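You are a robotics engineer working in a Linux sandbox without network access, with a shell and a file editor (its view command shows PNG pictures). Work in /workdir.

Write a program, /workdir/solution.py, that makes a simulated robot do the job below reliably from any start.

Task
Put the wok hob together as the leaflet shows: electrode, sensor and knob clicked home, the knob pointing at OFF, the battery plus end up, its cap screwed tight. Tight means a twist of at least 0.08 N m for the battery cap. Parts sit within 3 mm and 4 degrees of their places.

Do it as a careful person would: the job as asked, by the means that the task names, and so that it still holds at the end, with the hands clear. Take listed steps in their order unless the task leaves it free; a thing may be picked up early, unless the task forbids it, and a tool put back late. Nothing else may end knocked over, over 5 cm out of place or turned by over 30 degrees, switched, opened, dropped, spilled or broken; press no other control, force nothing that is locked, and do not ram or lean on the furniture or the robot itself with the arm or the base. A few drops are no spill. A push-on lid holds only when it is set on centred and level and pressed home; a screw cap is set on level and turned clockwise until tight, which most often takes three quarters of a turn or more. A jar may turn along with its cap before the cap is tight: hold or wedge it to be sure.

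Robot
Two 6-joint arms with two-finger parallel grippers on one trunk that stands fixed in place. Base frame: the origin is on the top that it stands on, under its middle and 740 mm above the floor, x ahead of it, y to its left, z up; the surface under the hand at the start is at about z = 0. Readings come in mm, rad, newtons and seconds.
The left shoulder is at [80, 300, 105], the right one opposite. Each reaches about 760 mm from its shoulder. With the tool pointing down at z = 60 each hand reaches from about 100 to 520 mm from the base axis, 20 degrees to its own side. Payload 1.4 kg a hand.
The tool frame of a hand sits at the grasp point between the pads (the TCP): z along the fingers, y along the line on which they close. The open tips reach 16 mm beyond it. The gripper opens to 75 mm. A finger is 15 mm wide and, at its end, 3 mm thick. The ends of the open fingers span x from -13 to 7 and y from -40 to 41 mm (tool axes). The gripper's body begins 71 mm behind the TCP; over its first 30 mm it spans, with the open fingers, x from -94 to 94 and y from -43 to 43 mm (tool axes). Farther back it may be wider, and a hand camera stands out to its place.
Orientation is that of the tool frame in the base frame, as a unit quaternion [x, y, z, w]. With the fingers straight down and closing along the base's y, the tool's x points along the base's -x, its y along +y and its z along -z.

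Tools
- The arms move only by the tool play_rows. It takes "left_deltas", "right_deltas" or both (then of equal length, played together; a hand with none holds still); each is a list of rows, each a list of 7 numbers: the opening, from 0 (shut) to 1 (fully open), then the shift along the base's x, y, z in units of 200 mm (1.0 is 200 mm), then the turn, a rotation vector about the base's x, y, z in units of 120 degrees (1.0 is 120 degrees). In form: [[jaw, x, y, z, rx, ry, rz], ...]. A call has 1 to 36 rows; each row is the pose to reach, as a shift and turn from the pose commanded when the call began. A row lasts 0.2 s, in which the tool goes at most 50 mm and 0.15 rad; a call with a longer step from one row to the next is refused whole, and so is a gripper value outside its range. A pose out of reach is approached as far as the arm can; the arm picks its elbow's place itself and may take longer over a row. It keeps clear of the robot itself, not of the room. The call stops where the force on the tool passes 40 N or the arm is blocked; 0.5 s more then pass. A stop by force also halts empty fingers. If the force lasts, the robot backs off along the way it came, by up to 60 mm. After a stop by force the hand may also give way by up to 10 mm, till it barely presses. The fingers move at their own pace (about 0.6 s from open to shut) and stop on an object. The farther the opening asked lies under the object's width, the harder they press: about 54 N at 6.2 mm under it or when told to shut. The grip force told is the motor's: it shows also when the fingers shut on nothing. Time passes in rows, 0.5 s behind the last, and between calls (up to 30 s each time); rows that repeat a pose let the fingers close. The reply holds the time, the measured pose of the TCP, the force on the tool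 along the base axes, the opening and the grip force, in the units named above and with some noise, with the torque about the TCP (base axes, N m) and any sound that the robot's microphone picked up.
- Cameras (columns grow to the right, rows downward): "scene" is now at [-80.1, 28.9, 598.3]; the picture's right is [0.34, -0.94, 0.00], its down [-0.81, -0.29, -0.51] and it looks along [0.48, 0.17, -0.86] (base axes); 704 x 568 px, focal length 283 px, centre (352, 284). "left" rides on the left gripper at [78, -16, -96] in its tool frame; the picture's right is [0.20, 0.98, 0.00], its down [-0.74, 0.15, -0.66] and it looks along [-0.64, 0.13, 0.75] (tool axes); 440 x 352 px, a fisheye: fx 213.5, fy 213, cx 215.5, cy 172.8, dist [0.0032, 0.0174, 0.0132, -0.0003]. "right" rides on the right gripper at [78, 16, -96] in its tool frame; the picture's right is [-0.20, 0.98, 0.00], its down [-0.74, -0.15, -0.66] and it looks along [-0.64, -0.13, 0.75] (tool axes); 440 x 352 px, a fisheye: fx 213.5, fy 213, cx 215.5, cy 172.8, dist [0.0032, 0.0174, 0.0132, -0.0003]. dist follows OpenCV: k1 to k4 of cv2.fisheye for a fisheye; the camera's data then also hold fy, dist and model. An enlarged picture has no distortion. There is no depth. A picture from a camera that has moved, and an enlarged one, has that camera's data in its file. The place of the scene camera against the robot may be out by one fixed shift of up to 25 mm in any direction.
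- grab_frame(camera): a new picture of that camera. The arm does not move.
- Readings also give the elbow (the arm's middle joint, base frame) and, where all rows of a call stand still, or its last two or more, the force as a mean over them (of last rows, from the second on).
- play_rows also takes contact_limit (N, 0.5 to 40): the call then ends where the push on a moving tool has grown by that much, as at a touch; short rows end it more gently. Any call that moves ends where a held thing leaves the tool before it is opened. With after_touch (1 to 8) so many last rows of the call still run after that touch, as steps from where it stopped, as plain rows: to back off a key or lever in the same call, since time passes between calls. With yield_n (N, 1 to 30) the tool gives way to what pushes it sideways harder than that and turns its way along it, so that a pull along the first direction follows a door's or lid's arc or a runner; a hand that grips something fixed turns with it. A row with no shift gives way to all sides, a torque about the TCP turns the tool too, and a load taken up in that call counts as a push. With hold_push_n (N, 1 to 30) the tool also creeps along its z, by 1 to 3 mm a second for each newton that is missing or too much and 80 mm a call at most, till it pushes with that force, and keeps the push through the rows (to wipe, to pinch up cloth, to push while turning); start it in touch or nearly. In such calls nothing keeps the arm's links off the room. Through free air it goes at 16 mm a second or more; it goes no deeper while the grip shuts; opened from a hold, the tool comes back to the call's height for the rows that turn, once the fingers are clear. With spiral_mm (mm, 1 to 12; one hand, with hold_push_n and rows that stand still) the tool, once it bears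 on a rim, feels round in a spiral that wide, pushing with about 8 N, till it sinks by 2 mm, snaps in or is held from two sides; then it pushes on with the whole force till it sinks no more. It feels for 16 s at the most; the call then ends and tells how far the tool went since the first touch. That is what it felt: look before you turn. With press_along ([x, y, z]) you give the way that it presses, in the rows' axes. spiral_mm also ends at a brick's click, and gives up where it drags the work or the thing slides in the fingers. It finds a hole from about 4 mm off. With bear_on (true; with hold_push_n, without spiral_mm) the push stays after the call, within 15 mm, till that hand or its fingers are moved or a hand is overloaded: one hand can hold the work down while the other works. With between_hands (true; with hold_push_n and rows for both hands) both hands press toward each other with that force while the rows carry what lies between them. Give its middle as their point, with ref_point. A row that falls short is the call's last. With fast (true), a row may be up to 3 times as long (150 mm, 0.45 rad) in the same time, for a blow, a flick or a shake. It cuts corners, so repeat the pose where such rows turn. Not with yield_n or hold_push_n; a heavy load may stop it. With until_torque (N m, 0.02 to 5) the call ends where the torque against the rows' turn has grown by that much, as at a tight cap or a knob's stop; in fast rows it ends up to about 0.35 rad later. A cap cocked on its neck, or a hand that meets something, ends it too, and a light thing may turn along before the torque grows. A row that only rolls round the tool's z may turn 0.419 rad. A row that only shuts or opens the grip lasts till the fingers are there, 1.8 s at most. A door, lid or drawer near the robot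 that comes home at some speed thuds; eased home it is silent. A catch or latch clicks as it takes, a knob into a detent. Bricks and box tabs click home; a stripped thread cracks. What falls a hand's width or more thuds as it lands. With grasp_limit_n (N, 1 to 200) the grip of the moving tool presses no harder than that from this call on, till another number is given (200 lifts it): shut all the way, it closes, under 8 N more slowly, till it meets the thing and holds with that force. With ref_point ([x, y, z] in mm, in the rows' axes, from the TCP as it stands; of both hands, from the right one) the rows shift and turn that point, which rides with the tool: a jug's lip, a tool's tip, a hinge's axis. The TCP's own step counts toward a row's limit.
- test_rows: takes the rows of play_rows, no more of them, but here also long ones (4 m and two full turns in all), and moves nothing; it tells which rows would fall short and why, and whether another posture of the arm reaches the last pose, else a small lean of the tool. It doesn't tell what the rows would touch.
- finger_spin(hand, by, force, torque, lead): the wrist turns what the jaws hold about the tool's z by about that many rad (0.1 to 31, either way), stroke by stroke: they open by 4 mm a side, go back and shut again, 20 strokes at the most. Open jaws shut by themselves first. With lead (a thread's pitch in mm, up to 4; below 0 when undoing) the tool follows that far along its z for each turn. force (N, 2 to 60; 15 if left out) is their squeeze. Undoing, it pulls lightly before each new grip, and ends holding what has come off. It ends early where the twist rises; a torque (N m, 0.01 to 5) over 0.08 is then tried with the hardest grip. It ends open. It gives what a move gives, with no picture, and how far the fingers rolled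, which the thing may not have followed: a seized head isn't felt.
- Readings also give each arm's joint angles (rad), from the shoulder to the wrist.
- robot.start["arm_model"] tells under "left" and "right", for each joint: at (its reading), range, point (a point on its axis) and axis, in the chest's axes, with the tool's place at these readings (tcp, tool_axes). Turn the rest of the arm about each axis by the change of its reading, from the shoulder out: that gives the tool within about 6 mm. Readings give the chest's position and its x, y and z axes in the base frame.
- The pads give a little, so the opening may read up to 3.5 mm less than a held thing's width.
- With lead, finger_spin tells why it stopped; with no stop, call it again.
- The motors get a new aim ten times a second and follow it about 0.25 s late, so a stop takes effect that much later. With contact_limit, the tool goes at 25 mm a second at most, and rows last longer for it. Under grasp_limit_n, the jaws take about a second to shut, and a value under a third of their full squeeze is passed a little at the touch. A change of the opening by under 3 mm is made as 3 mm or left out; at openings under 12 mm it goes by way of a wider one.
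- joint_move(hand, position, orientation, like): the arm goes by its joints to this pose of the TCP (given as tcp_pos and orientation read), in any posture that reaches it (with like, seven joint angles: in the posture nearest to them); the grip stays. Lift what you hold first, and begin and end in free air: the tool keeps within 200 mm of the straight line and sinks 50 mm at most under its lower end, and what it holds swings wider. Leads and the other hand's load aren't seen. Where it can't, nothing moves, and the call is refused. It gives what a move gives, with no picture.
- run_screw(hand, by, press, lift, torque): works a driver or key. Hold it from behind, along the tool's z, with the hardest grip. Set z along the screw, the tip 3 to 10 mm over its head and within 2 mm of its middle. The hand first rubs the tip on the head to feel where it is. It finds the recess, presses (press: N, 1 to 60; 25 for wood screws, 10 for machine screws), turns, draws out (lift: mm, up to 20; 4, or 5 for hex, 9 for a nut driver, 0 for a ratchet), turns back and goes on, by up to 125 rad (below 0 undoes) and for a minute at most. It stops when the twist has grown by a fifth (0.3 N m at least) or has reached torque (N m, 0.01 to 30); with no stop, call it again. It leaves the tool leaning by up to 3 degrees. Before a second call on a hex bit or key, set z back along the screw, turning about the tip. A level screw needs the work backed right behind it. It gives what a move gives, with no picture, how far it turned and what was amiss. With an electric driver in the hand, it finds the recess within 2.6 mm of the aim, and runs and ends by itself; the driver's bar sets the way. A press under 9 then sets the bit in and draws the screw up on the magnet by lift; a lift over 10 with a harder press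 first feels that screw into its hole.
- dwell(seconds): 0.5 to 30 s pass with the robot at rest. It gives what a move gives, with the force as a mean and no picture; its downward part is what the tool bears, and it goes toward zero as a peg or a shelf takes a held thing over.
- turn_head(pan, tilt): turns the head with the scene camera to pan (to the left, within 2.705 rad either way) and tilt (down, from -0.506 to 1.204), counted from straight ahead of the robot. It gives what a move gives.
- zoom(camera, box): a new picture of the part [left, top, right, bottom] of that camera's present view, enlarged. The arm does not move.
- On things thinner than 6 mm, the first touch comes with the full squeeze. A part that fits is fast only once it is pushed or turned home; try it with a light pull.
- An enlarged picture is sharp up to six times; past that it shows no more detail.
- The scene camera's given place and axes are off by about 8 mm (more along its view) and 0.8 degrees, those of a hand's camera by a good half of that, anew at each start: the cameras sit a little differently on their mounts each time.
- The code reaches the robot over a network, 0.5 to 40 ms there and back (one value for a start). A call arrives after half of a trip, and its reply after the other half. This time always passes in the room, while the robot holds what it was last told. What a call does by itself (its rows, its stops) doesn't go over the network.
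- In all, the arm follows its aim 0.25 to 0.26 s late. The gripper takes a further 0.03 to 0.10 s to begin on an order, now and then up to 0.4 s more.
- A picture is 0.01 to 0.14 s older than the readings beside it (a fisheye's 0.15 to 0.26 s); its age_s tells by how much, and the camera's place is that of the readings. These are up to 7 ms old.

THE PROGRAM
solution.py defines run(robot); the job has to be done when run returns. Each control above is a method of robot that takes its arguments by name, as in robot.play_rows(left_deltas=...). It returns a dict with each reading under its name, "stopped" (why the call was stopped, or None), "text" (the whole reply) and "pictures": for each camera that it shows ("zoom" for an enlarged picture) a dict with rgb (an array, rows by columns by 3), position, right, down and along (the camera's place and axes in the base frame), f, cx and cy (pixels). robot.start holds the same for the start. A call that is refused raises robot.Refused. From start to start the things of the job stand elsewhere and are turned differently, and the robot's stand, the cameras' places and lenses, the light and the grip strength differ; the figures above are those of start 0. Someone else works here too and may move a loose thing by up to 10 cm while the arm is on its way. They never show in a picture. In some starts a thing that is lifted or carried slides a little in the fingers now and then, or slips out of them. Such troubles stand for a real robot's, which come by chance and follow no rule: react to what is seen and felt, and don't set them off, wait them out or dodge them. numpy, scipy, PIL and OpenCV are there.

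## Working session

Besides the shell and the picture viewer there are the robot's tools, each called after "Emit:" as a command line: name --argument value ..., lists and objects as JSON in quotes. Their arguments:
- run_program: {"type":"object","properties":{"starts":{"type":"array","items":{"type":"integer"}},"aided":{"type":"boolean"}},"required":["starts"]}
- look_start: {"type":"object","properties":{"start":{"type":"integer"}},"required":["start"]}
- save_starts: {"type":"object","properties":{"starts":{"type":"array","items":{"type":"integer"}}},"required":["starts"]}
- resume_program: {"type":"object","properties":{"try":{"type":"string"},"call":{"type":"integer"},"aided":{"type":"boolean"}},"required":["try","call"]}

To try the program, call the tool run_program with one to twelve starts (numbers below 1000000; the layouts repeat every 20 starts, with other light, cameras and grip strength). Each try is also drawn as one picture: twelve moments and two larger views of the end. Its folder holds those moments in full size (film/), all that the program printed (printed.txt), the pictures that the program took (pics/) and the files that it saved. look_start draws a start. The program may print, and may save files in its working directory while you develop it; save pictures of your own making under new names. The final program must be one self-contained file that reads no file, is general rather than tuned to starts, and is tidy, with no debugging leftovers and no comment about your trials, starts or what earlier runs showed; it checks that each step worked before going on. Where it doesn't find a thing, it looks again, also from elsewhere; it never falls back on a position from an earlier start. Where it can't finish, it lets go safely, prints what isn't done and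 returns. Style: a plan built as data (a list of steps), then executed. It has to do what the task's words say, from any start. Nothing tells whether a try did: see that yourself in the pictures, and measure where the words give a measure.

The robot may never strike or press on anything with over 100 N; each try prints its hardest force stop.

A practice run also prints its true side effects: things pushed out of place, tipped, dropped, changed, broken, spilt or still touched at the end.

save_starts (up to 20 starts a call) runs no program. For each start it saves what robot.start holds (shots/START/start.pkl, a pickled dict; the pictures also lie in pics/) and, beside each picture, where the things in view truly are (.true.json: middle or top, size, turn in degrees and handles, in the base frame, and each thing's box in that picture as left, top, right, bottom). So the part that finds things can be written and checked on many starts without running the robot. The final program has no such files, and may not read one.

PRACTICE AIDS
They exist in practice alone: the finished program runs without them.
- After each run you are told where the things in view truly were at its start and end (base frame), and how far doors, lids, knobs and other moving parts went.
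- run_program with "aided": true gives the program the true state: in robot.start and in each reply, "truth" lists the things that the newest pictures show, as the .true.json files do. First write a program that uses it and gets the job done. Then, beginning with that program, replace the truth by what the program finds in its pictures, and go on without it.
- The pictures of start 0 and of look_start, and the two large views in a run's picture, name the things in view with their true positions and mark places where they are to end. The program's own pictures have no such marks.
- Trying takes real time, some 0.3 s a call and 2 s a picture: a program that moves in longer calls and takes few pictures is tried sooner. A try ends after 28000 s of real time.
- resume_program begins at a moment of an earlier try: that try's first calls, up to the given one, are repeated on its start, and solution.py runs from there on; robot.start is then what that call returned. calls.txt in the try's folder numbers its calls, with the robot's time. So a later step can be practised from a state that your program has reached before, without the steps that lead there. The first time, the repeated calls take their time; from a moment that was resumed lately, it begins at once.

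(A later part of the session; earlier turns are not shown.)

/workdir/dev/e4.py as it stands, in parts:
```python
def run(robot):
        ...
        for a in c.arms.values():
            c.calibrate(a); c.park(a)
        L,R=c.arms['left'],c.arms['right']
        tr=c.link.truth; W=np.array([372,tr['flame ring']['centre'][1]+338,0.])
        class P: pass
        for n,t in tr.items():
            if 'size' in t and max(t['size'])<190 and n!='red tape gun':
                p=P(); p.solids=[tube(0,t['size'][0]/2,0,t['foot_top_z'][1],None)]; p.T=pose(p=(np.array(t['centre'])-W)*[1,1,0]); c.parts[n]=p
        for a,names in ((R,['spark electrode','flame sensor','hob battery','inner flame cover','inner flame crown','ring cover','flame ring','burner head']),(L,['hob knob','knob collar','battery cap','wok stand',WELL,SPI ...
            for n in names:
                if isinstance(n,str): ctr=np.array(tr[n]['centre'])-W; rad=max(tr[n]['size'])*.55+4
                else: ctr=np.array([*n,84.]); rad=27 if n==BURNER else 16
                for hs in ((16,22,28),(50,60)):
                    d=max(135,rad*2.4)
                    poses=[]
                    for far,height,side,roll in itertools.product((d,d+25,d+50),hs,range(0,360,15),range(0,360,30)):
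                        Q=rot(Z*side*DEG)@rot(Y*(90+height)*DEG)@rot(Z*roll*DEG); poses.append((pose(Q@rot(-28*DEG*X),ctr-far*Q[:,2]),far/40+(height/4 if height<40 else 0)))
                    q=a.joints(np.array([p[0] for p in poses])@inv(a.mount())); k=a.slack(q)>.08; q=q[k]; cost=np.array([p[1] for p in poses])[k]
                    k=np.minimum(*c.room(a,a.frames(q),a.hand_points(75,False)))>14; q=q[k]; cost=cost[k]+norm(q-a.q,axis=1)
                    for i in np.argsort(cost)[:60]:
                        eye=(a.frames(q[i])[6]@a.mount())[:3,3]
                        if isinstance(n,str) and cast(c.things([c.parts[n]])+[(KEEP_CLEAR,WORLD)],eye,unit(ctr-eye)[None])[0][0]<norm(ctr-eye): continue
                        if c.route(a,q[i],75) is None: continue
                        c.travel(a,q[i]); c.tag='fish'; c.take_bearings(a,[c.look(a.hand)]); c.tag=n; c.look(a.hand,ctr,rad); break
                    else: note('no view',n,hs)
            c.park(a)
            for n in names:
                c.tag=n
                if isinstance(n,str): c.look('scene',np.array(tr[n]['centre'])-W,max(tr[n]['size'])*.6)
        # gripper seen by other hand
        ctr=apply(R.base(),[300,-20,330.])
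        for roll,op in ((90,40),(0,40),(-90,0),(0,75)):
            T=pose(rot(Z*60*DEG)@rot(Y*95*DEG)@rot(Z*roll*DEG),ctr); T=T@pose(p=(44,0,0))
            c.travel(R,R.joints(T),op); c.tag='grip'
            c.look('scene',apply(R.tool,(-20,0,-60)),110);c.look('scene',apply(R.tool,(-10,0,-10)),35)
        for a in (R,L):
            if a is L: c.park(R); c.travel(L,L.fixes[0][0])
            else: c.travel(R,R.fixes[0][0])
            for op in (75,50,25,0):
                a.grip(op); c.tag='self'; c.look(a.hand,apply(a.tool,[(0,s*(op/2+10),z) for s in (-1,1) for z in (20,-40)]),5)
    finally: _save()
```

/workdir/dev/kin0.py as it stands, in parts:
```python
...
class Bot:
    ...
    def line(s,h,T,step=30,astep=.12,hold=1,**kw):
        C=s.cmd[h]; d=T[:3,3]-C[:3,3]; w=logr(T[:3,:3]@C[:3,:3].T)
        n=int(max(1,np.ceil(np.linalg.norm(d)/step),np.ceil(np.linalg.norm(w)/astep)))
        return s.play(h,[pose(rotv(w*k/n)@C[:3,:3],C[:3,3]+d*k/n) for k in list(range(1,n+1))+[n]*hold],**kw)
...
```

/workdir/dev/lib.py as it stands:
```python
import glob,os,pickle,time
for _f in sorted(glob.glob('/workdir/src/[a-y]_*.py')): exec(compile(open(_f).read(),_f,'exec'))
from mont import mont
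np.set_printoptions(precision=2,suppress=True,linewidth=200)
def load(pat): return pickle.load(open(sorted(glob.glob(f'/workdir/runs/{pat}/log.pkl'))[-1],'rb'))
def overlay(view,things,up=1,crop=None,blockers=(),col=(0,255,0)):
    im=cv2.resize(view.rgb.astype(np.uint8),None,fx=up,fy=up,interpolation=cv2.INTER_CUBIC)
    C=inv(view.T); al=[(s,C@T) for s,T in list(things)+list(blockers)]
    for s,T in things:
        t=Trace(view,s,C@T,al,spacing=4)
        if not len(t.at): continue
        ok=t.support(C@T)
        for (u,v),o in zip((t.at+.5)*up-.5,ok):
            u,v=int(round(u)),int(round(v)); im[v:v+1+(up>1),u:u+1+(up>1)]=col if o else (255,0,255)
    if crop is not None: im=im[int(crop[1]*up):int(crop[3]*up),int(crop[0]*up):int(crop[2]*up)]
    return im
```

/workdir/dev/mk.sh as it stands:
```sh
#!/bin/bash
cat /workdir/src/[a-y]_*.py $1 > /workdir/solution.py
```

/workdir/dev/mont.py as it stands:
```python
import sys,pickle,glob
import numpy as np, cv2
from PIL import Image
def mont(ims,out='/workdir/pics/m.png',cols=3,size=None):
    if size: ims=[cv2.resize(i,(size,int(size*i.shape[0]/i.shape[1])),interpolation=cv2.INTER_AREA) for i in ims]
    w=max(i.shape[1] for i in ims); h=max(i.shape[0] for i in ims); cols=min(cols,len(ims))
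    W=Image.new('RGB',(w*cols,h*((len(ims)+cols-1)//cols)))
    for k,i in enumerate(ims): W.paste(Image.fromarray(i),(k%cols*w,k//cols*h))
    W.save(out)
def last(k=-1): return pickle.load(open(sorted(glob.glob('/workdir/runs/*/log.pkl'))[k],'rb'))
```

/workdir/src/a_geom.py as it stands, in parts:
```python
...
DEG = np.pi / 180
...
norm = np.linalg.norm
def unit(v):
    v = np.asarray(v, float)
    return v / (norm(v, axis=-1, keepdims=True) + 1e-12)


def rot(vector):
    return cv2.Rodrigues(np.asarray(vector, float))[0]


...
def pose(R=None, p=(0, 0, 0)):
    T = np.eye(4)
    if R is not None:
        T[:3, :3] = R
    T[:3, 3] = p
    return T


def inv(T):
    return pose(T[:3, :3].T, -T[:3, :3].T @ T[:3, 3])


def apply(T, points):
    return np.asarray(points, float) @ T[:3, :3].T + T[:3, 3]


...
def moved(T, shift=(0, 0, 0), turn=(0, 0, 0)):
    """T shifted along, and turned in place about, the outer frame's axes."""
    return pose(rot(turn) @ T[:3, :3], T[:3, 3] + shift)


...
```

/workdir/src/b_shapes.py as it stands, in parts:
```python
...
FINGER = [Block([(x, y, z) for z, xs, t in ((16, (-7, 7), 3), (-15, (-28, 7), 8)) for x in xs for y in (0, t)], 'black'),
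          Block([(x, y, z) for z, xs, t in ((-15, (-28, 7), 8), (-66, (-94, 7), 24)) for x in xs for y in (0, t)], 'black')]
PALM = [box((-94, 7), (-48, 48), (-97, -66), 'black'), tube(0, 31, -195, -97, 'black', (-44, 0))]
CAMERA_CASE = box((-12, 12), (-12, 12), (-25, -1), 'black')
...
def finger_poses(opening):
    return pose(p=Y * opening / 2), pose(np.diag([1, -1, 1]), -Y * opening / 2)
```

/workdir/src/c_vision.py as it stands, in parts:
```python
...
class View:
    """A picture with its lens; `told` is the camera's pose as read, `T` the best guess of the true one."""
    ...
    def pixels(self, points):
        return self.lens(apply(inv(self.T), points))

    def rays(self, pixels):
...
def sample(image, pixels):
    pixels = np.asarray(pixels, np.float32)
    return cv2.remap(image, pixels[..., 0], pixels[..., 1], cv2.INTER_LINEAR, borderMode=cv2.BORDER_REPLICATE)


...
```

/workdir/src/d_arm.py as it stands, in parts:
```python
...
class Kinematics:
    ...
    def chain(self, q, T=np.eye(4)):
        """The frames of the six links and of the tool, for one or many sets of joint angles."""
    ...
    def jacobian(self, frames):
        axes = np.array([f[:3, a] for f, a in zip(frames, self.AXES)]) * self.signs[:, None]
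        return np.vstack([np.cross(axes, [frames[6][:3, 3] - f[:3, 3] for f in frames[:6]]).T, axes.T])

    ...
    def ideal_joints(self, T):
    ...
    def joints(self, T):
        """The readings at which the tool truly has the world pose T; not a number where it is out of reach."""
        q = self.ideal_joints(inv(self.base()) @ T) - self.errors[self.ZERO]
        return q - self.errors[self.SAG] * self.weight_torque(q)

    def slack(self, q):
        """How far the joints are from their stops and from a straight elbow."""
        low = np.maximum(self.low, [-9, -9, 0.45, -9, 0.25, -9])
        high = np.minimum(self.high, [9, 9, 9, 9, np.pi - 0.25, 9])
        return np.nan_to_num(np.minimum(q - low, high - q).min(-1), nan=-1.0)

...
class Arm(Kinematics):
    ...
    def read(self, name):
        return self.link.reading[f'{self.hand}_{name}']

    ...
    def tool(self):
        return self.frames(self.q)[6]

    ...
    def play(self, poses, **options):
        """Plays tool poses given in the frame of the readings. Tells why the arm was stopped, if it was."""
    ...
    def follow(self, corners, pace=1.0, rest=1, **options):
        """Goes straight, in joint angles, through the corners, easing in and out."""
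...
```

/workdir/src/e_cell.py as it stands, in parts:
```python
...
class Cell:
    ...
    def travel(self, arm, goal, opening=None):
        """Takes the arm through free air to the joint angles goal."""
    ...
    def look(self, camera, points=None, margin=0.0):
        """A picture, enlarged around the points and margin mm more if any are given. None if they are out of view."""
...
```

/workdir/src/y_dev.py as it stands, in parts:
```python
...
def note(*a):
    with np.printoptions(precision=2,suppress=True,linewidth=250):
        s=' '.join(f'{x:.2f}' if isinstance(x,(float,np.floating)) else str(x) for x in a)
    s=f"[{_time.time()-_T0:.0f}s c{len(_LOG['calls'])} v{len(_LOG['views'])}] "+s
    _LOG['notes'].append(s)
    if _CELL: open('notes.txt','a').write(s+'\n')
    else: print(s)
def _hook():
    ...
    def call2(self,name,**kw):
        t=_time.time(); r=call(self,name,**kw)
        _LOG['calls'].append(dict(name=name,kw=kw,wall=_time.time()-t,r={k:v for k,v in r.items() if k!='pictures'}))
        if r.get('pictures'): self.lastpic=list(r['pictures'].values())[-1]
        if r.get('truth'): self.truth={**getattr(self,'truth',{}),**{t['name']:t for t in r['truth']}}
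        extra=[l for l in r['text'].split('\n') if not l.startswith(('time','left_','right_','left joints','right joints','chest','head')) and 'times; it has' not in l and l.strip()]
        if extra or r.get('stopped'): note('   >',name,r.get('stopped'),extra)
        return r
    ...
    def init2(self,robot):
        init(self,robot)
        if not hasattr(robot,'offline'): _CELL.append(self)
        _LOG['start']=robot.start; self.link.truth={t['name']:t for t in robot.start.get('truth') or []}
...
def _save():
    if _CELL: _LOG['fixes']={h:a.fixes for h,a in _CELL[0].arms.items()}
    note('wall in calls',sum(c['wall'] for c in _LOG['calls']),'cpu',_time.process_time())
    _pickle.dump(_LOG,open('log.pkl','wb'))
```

```bash
cd /workdir; sed -i "s/if not hasattr(robot,'offline')/if type(robot).__name__=='Robot'/; s/and 'times; it has' not in l/and 'times; it has' not in l and l!='taken'/" src/y_dev.py; grep -v taken runs/006*/printed.txt | head -36 | cut -c1-200; cd dev; cat >> lib.py <<'EOF'
def getview(L,i):
    d=L['views'][i]; p=dict(d['pic']); p['rgb']=cv2.imdecode(p['rgb'],1); v=View(p,d['cam']); v.T=d['T'].copy(); v.d=d; v.id=i; return v
def img(L,i): return cv2.imdecode(L['views'][i]['pic']['rgb'],1)
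def upright(v,im=None):
    im=v.rgb.astype(np.uint8) if im is None else im
    c=v.T[:3,3]+150*v.rays(v.size/2); d=v.pixels(c+Z)-v.pixels(c); a=np.degrees(np.arctan2(d[0],-d[1])); h,w=im.shape[:2]
    return cv2.warpAffine(im,cv2.getRotationMatrix2D((w/2,h/2),a,1),(w,h))
EOF
python3 - <<'EOF'
from lib import *
L=load('006*')
I=[i for i,v in enumerate(L['views']) if v['cam']!='scene' and v['tag'] not in('','fish','self')]
print([(i,L['views'][i]['tag']) for i in I])
mont([upright(getview(L,i)) for i in I[:16]],cols=4)
mont([upright(getview(L,i)) for i in I[16:]],'/workdir/pics/m2.png',cols=5,size=380)
EOF
```

```text
[8s c5 v1] hob 0.94 [0.49, 0.39, 0.34, 0.24, 0.28, 0.34, 0.92, 0.91, 0.93, 0.42, 0.35, 0.35, 0.39, 0.33, 0.37]
[9s c7 v3] scene [np.float64(0.9307875894988067), np.float64(0.9025), np.float64(0.6172839506172839)] [-0.54 -0.4  -0.47] [-0.03  0.05 -0.02] [360.89 110.62   0.  ]
[13s c10 v5] bearings left 0.83 [493, 658] [ 19.2  -19.11   5.84] [-0.64 -1.18  4.81]
[18s c13 v7] bearings left 0.88 [528, 543] [ 7.3  -2.05  0.93] [ 0.95 -1.44  0.82]
[22s c16 v9] bearings left 0.86 [470, 496] [-4.35  1.78  1.7 ] [-0.25 -0.24  0.44]
[25s c19 v11] bearings left 0.85 [504, 659] [-2.   -0.35  0.37] [-0.08  0.13  0.21]
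[30s c22 v13] bearings left 0.89 [390, 477] [ 0.03 -0.92  0.16] [ 0.05 -0.16  0.3 ]
[33s c25 v15] bearings left 0.86 [434, 472] [ 0.39 -0.05  0.29] [-0.1   0.19  0.  ]
[36s c28 v17] bearings left 0.88 [451, 555] [ 0.99  1.35 -2.13] [ 0.27 -0.13 -0.27]
[36s c28 v17] errors [  3.25 -17.77  -2.56] [-0.14 -0.69 -0.87  0.43 -0.02 -0.03  2.5   0.72 -3.96  0.04  0.05  0.02  0.35  0.46  0.24] [ 0.58 -1.78  7.76] [-0.33 -0.48  0.68]
[42s c32 v19] bearings right 0.90 [367, 508] [-8.51 24.5  -4.29] [ 0.38 -2.37  2.68]
[48s c35 v21] bearings right 0.86 [521, 601] [ 5.69 -0.54 -0.52] [ 0.64  0.5  -0.03]
[53s c38 v23] bearings right 0.84 [548, 680] [-0.63  0.47 -0.1 ] [ 0.28 -0.38 -0.32]
[57s c41 v25] bearings right 0.89 [437, 561] [ 2.34  0.05 -1.71] [ 0.07 -0.06  0.01]
[60s c44 v27] bearings right 0.90 [408, 551] [-0.19 -1.4  -1.04] [0.03 0.09 0.01]
[62s c47 v29] bearings right 0.84 [506, 540] [-0.28 -0.67 -1.42] [ 0.22  0.16 -0.03]
[65s c50 v31] bearings right 0.84 [522, 549] [-0.08  1.02  0.47] [ 0.11 -0.11  0.04]
[65s c50 v31] errors [-14.25 -17.08  -2.28] [-0.31 -0.29 -0.97 -0.48 -0.28 -0.18  1.12 -1.14  1.99  0.04  0.02  0.03  0.28  0.38  0.27] [ 1.78  1.84 -5.16] [ 0.4  -0.23  0.27]
[72s c53 v32] bearings right 0.75 [223] [-0.51  1.22  0.15] [-0.12 -0.13 -0.03]
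[74s c56 v34] bearings right 0.78 [308] [-0.05  0.2  -0.45] [-0.02 -0.03 -0.06]
[79s c59 v36] bearings right 0.90 [263] [ 0.88  0.06 -0.31] [-0.02  0.03  0.26]
[82s c62 v38] bearings right 0.53 [130] [ 1.16  0.42 -0.26] [-0.03  0.1   0.02]
[85s c65 v40] bearings right 0.67 [156] [0.69 0.12 0.22] [ 0.05 -0.04  0.07]
[88s c68 v42] bearings right 0.53 [134] [ 1.41 -0.12 -0.28] [ 0.04  0.16 -0.01]
[99s c69 v43] no view inner flame cover (16, 22, 28)
[108s c69 v43] no view inner flame cover (50, 60)
[120s c69 v43] no view inner flame crown (16, 22, 28)
[132s c69 v43] no view inner flame crown (50, 60)
[158s c71 v44] bearings right 0.89 [170] [ 0.54 -1.2  -3.08] [-0.13 -0.13  0.17]
[161s c74 v46] bearings right 0.88 [97] [ 0.98  0.27 -0.59] [ 0.01  0.12 -0.1 ]
[164s c77 v48] bearings right 1.00 [14] [-0.05 -0.31 -0.22] [ 0.08  0.   -0.03]
[167s c80 v50] bearings right 0.92 [52] [ 0.88 -0.04 -0.1 ] [ 0.07  0.07 -0.12]
[171s c83 v52] bearings right 0.91 [111] [ 0.55 -0.03 -0.13] [ 0.07 -0.03  0.01]
[174s c86 v54] bearings right 0.72 [54] [-0.6   0.09  0.28] [-0.04 -0.07 -0.1 ]
[184s c98 v64] bearings left 0.91 [148] [-0.45  0.   -0.11] [-0.03  0.07 -0.02]
[187s c101 v66] bearings left 0.85 [209] [ 0.2  -0.17  0.19] [0.01 0.23 0.07]
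[(32, 'spark electrode'), (34, 'spark electrode'), (36, 'flame sensor'), (38, 'flame sensor'), (40, 'hob battery'), (42, 'hob battery'), (44, 'ring cover'), (46, 'ring cover'), (48, 'flame ring'), (50, 'flame ring'), (52, 'burner head'), (54, 'burner head'), (64, 'hob knob'), (66, 'hob knob'), (68, 'knob collar'), (70, 'knob collar'), (72, 'battery cap'), (74, 'battery cap'), (76, 'wok stand'), (78, 'wok stand'), (80, (-100, 75)), (82, (-100, 75)), (84, (-100, -75)), (86, (-100, -75)), (88, (-10.8, -44.05)), (90, (-10.8, -44.05)), (92, (-10.8, 44.05)), (94, (-10.8, 44.05)), (96, (35.3, 0)), (98, (35.3, 0))]
```

View /workdir/pics/m.png

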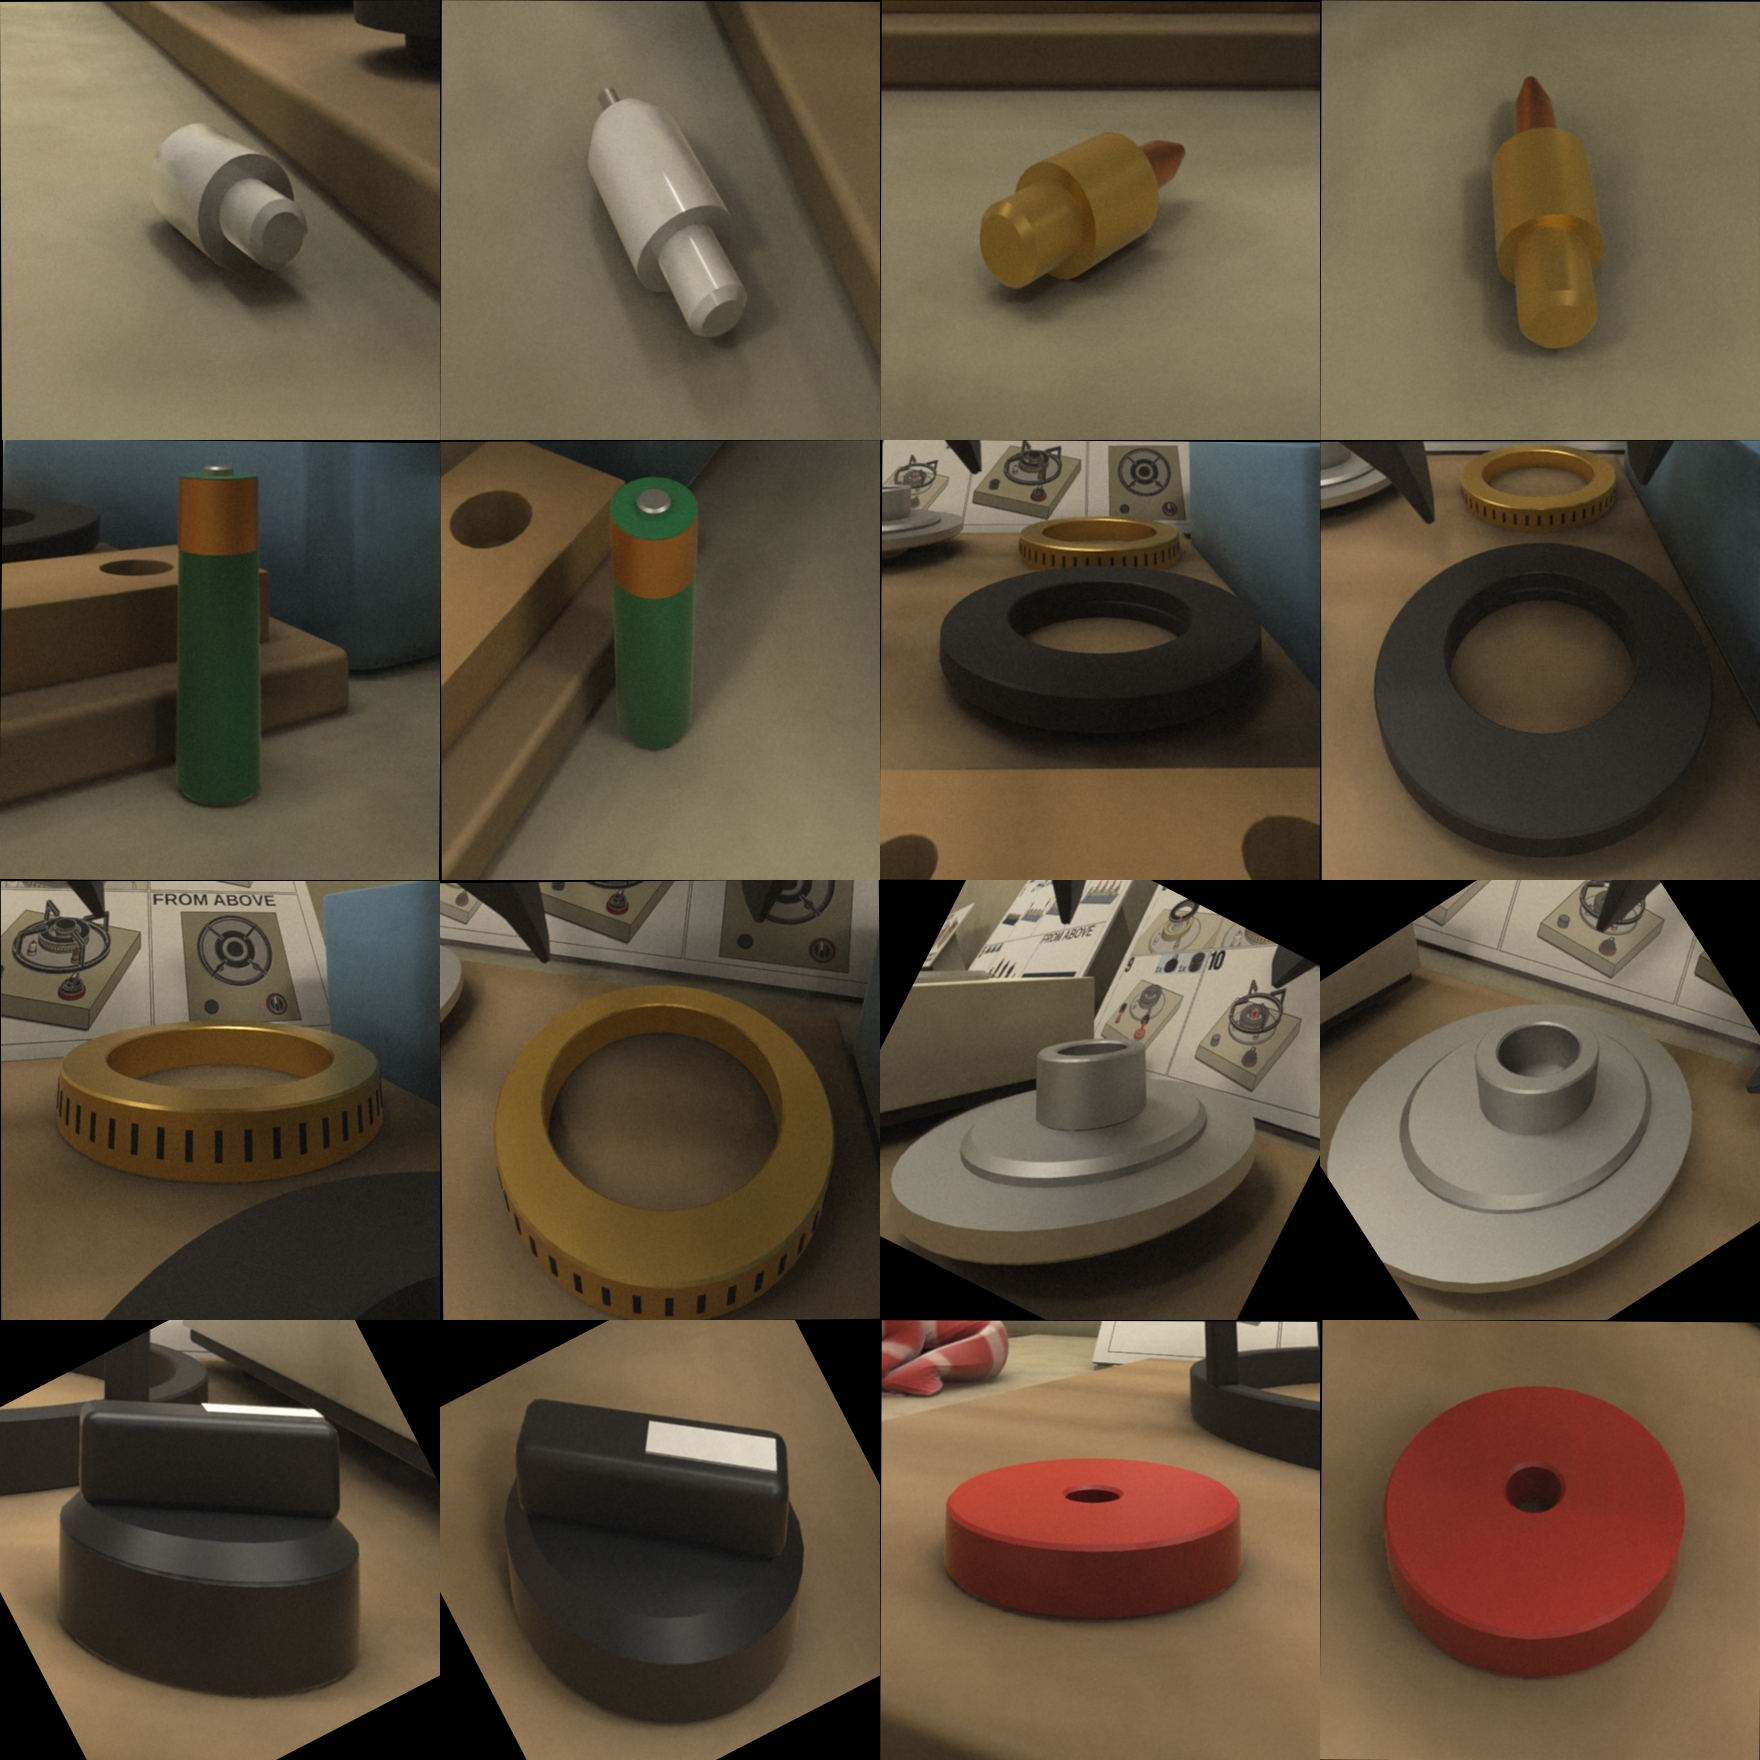

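View /workdir/pics/m2.png

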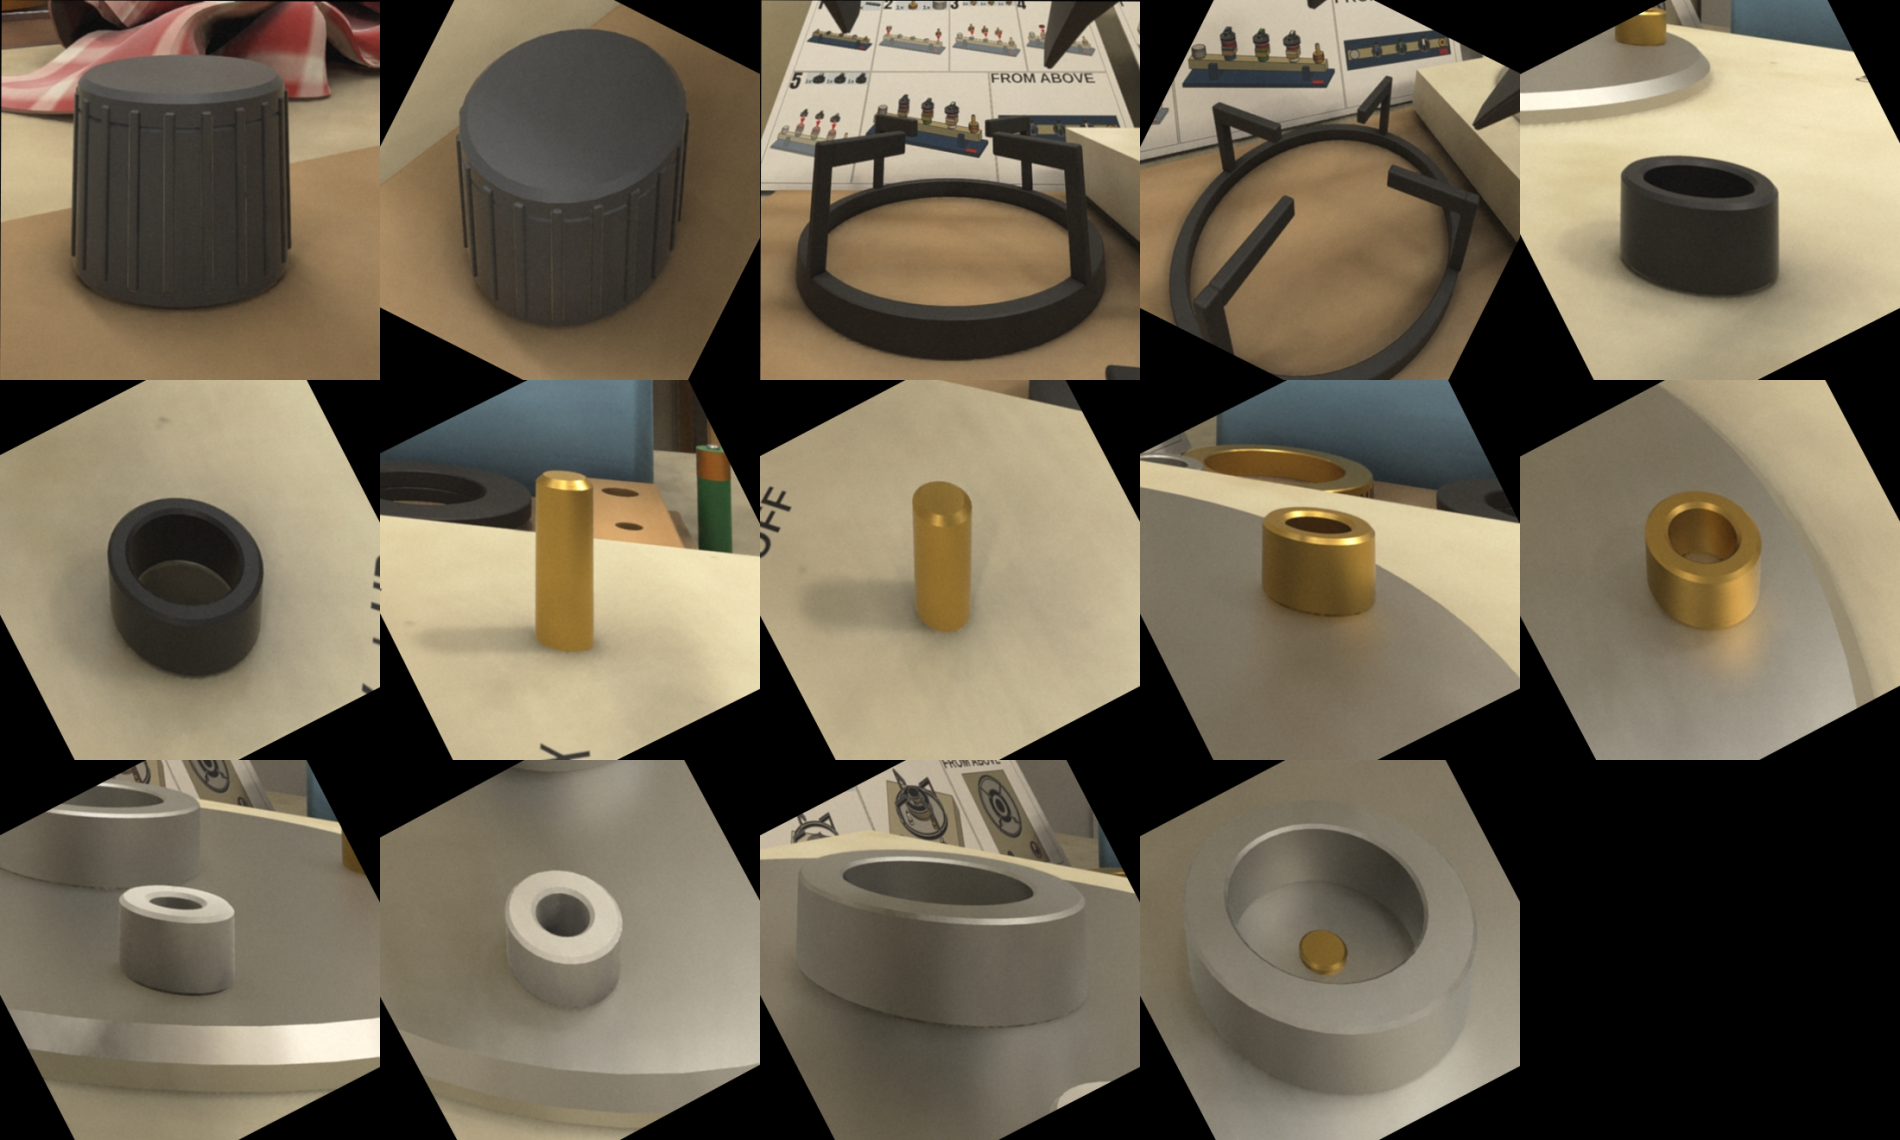

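```bash
cd /workdir/dev; cat >> lib.py <<'EOF'
def ortho(v,o,ex,ey,xr,yr,s=5,step=10):
    xs=np.arange(xr[0],xr[1],1/s); ys=np.arange(yr[1],yr[0],-1/s)
    P=o+xs[None,:,None]*ex+ys[:,None,None]*ey
    im=sample(v.rgb,v.pixels(P)); im=(255*(im/255)**.7).astype(np.uint8); g=im.copy()
    for x in range(int(np.ceil(xr[0]/step))*step,xr[1],step): cv2.line(g,(int((x-xr[0])*s),0),(int((x-xr[0])*s),9999),(0,255,255),1)
    for y in range(int(np.ceil(yr[0]/step))*step,yr[1],step): cv2.line(g,(0,int((yr[1]-y)*s)),(9999,int((yr[1]-y)*s)),(0,255,255),1)
    im=cv2.addWeighted(im,.75,g,.25,0)
    for x in range(int(np.ceil(xr[0]/step))*step,xr[1],step): cv2.putText(im,str(x),(int((x-xr[0])*s)+1,10),0,.33,(255,255,0))
    for y in range(int(np.ceil(yr[0]/step))*step,yr[1],step): cv2.putText(im,str(y),(0,int((yr[1]-y)*s)-1),0,.33,(255,255,0))
    return im
EOF
python3 - <<'EOF'
from lib import *
L=load('006*')
I=[i for i,v in enumerate(L['views']) if v['tag']=='grip']; ims=[]
for i in I[::2]:
    v=getview(L,i); T=v.d['arms']['right']['tool']; op=v.d['arms']['right']['opening']; e=apply(inv(T),v.T[:3,3]); print(i,e,op)
    if abs(e[1])>abs(e[0]): ims.append(ortho(v,apply(T,(0,-np.sign(e[1])*op/2,0)),T[:3,0],T[:3,2],(-110,30),(-110,30),4))
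    else: ims.append(ortho(v,apply(T,(0,0,0)),T[:3,1],T[:3,2],(-70,70),(-110,30),4))
    ims.append(overlay(v,[(FINGER,T@f) for f in finger_poses(op)]+[(PALM,T),([CAMERA_CASE],T@v.d['arms']['right']['mount'])])[:560,70:630])
mont(ims[::2]+ims[1::2],cols=4,size=500)
EOF
```

```text
103 [ 291.69  238.47 -164.5 ] 40.0
105 [-282.09  338.53 -161.98] 40.0
107 [-382.83 -236.08 -163.43] 0.0
109 [-284.47  337.4  -163.89] 75.0
```

View /workdir/pics/m.png

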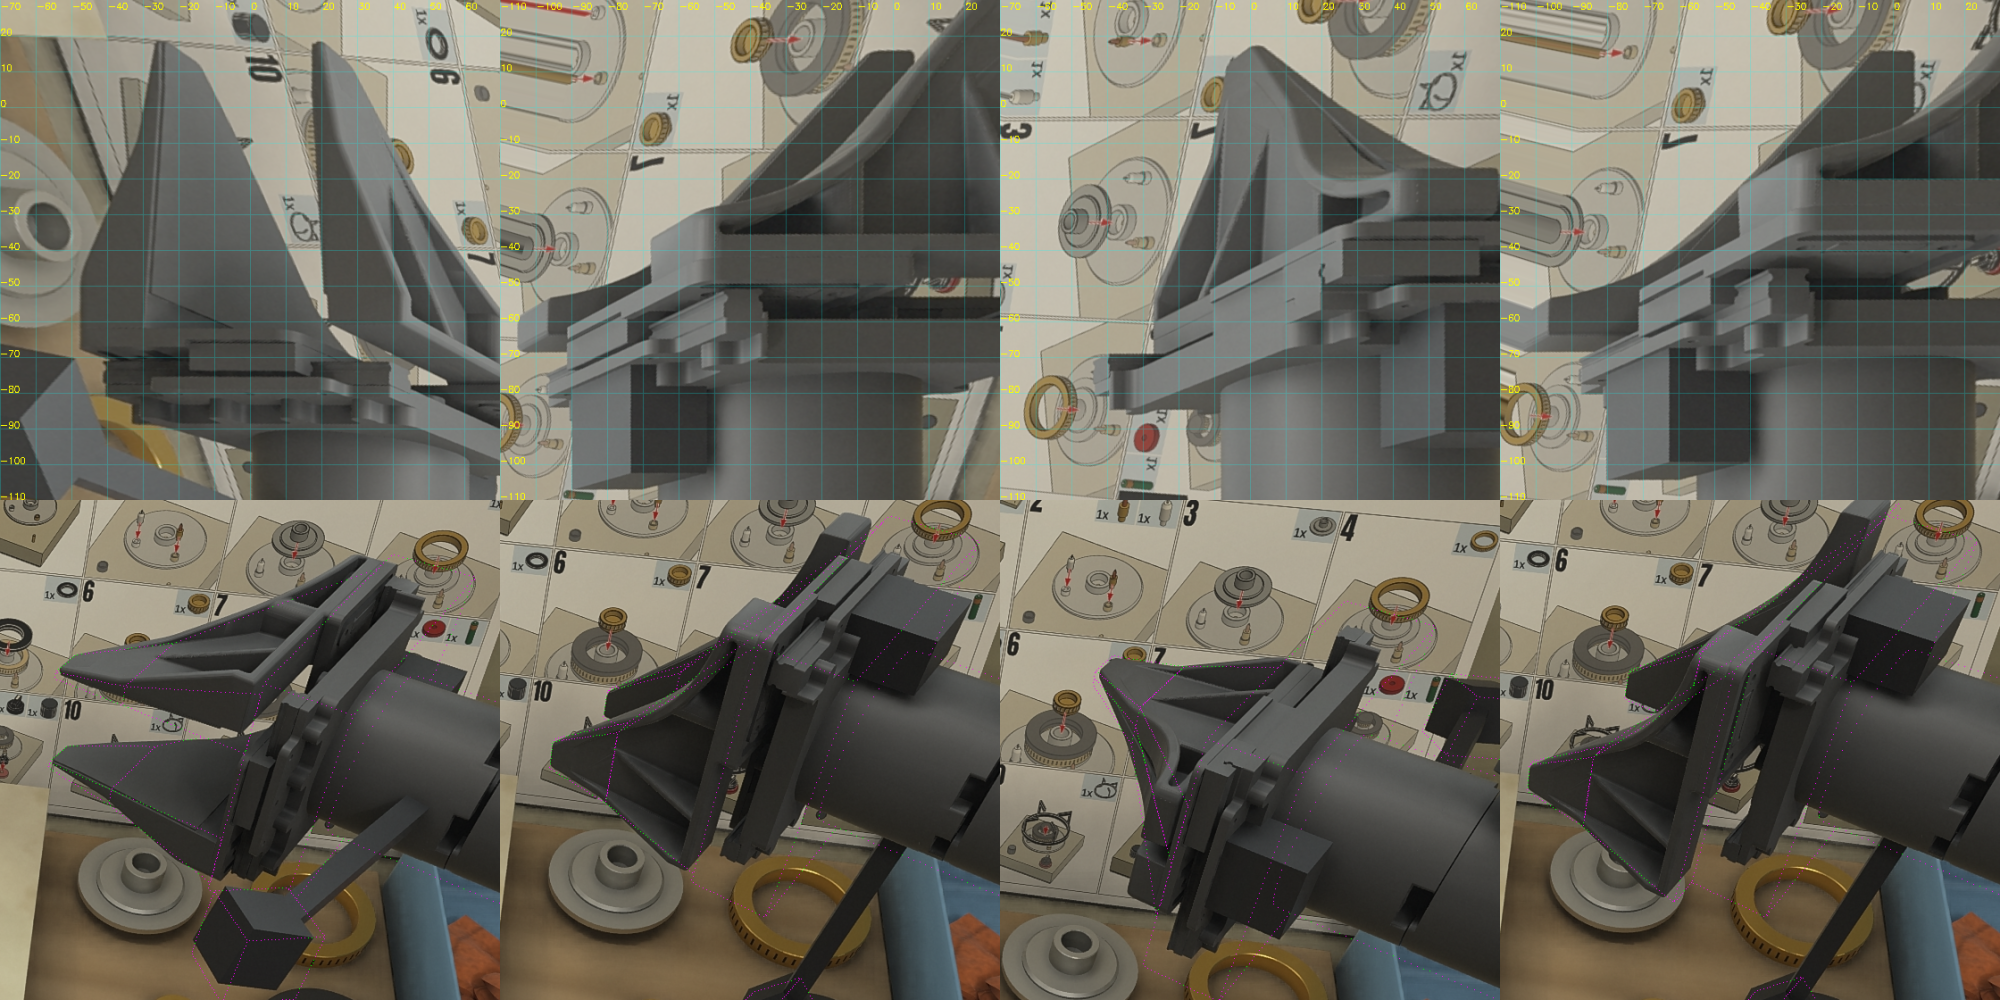

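```bash
cd /workdir/dev; python3 - <<'EOF'
s=open('e4.py').read()
a=s.index("        for a,names in (("); b=s.index("            for n in names:")
s=s[:a]+"        for a,names in ((R,['inner flame cover','inner flame crown','spark electrode','flame sensor']),):\n"+s[b:]
s=s.replace("for hs in ((16,22,28),(50,60)):","for hs in ((8,12,16,22,28),(40,50,60,70)):").replace("(d,d+25,d+50)","(d,d+25,d+50,d+90)")
s=s.replace("cost=cost[k]+norm(q-a.q,axis=1)","cost=cost[k]+norm(q-a.q,axis=1); note(n,len(q))").replace("<norm(ctr-eye): continue","<norm(ctr-eye)-5: continue")
a=s.index("        for roll,op in"); b=s.index("        for a in (R,L):")
s=s[:a]+'''        e=unit(c.lenses['scene'].T[:3,3]-ctr); zt=unit(np.cross(e,Z)); zt*=np.sign(zt[1])
        for xt,op in ((e,30),(np.cross(e,zt),0),(-e,30)):
            T=pose(np.array([xt,np.cross(zt,xt),zt]).T,ctr); q=R.joints(T); note(q,R.slack(q))
            if R.slack(q)<0: q=np.clip(q,R.low+.03,R.high-.03)
            c.travel(R,q,op); c.tag='grip'
            c.look('scene',apply(R.tool,(-10,0,-60)),100);c.look('scene',apply(R.tool,(-10,0,-10)),35)
'''+s[b:]
s=s.replace("    finally: _save()",'''        # stiffness
        a=L
        for Rm in (rot(Z*-60*DEG)@rot(Y*150*DEG), rot(Z*-60*DEG)@rot(Y*170*DEG)@rot(X*30*DEG)):
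            c.travel(a,a.joints(pose(Rm,(-90,10,130))),0)
            a.follow([a.joints(pose(Rm,(-90,10,92)))],pace=.3)
            for k in range(16):
                a.play([moved(a.aim,-Z*(1.5 if k<8 else 3))]*4)
                fr=a.chain(a.q); tau=a.jacobian(fr).T@np.r_[np.array(a.read('force'))/1000,a.read('ft_torque')]
                note('press',a.tool[:3,3],np.array(a.read('force')),(a.q-a.ideal_joints(a.aim))*1000,tau)
                if a.read('force')[2]>22: break
            a.follow([a.joints(pose(Rm,(-90,10,130)))],pace=.3)
    finally: _save()''')
open('e5.py','w').write(s)
EOF
./mk.sh e5.py
```

```text
(no output)
```

Emit:
run_program --starts '[14]' --aided true

```text
start 14: the program ran to its end; ended at 202 s after 146 calls; force stops 0; side effects: none; picture: runs/007_start14/film.png
truly, at the start (base frame, mm): burner head middle [457.0, -89.0, 32.0], turned -2.0 degrees; flame ring middle [464.0, -208.0, 19.0], turned -90.0 degrees; ring cover middle [336.0, -208.0, 19.0], turned -90.0 degrees; inner flame crown middle [323.0, -44.0, 23.0], turned -50.0 degrees; inner flame cover middle [173.0, -43.0, 8.0], turned -159.0 degrees; wok stand middle [420.0, 385.0, 49.0], turned -90.0 degrees; knob collar middle [262.0, 390.0, 17.0], turned -90.0 degrees; hob battery middle [170.0, -239.0, 25.0], turned -67.0 degrees; spark electrode middle [164.0, -137.0, 6.0], turned 109.0 degrees; flame sensor middle [247.0, -180.0, 36.0], turned -90.0 degrees; hob knob middle [186.0, 258.0, 13.0], turned 98.0 degrees; orange t-shirt middle [368.0, -378.0, 36.0], its own corners (two of the hem, then the upper outer ends) [[372.0, -457.0, 5.0], [364.0, -385.0, 5.0], [466.0, -329.0, 5.0], [291.0, -433.0, 5.0]], the middle of its top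 edge [391.0, -294.0, 9.0], 21% lying open; washing basket middle [377.0, -381.0, 40.0], turned 0.0 degrees; wok hob case middle [372.0, 130.0, 53.0], turned -90.0 degrees; wok hob work board middle [372.0, 130.0, 13.0], turned -90.0 degrees; gas rail leaflet middle [641.0, 365.0, 133.0], turned -90.0 degrees
truly, at the end (base frame, mm): burner head middle [457.0, -89.0, 32.0], turned -2.0 degrees; flame ring middle [464.0, -208.0, 19.0], turned -90.0 degrees; ring cover middle [336.0, -208.0, 19.0], turned -90.0 degrees; inner flame crown middle [323.0, -44.0, 23.0], turned -50.0 degrees; inner flame cover middle [173.0, -43.0, 8.0], turned -159.0 degrees; wok stand middle [420.0, 385.0, 49.0], turned -90.0 degrees; knob collar middle [262.0, 390.0, 17.0], turned -90.0 degrees; hob battery middle [170.0, -239.0, 25.0], turned -67.0 degrees; spark electrode middle [164.0, -137.0, 6.0], turned 109.0 degrees; flame sensor middle [247.0, -180.0, 36.0], turned -90.0 degrees; hob knob middle [186.0, 258.0, 13.0], turned 98.0 degrees; battery cap middle [179.0, 442.0, 13.0], turned 31.0 degrees; wok hob case middle [372.0, 130.0, 53.0], turned -90.0 degrees; wok hob work board middle [372.0, 130.0, 13.0], turned -90.0 degrees; orange t-shirt middle [368.0, -378.0, 36.0], its own corners (two of the hem, then the upper outer ends) [[372.0, -457.0, 5.0], [364.0, -385.0, 5.0], [466.0, -329.0, 5.0], [291.0, -433.0, 5.0]], the middle of its top edge [391.0, -294.0, 9.0], 21% lying open; washing basket middle [377.0, -381.0, 40.0], turned 0.0 degrees
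```

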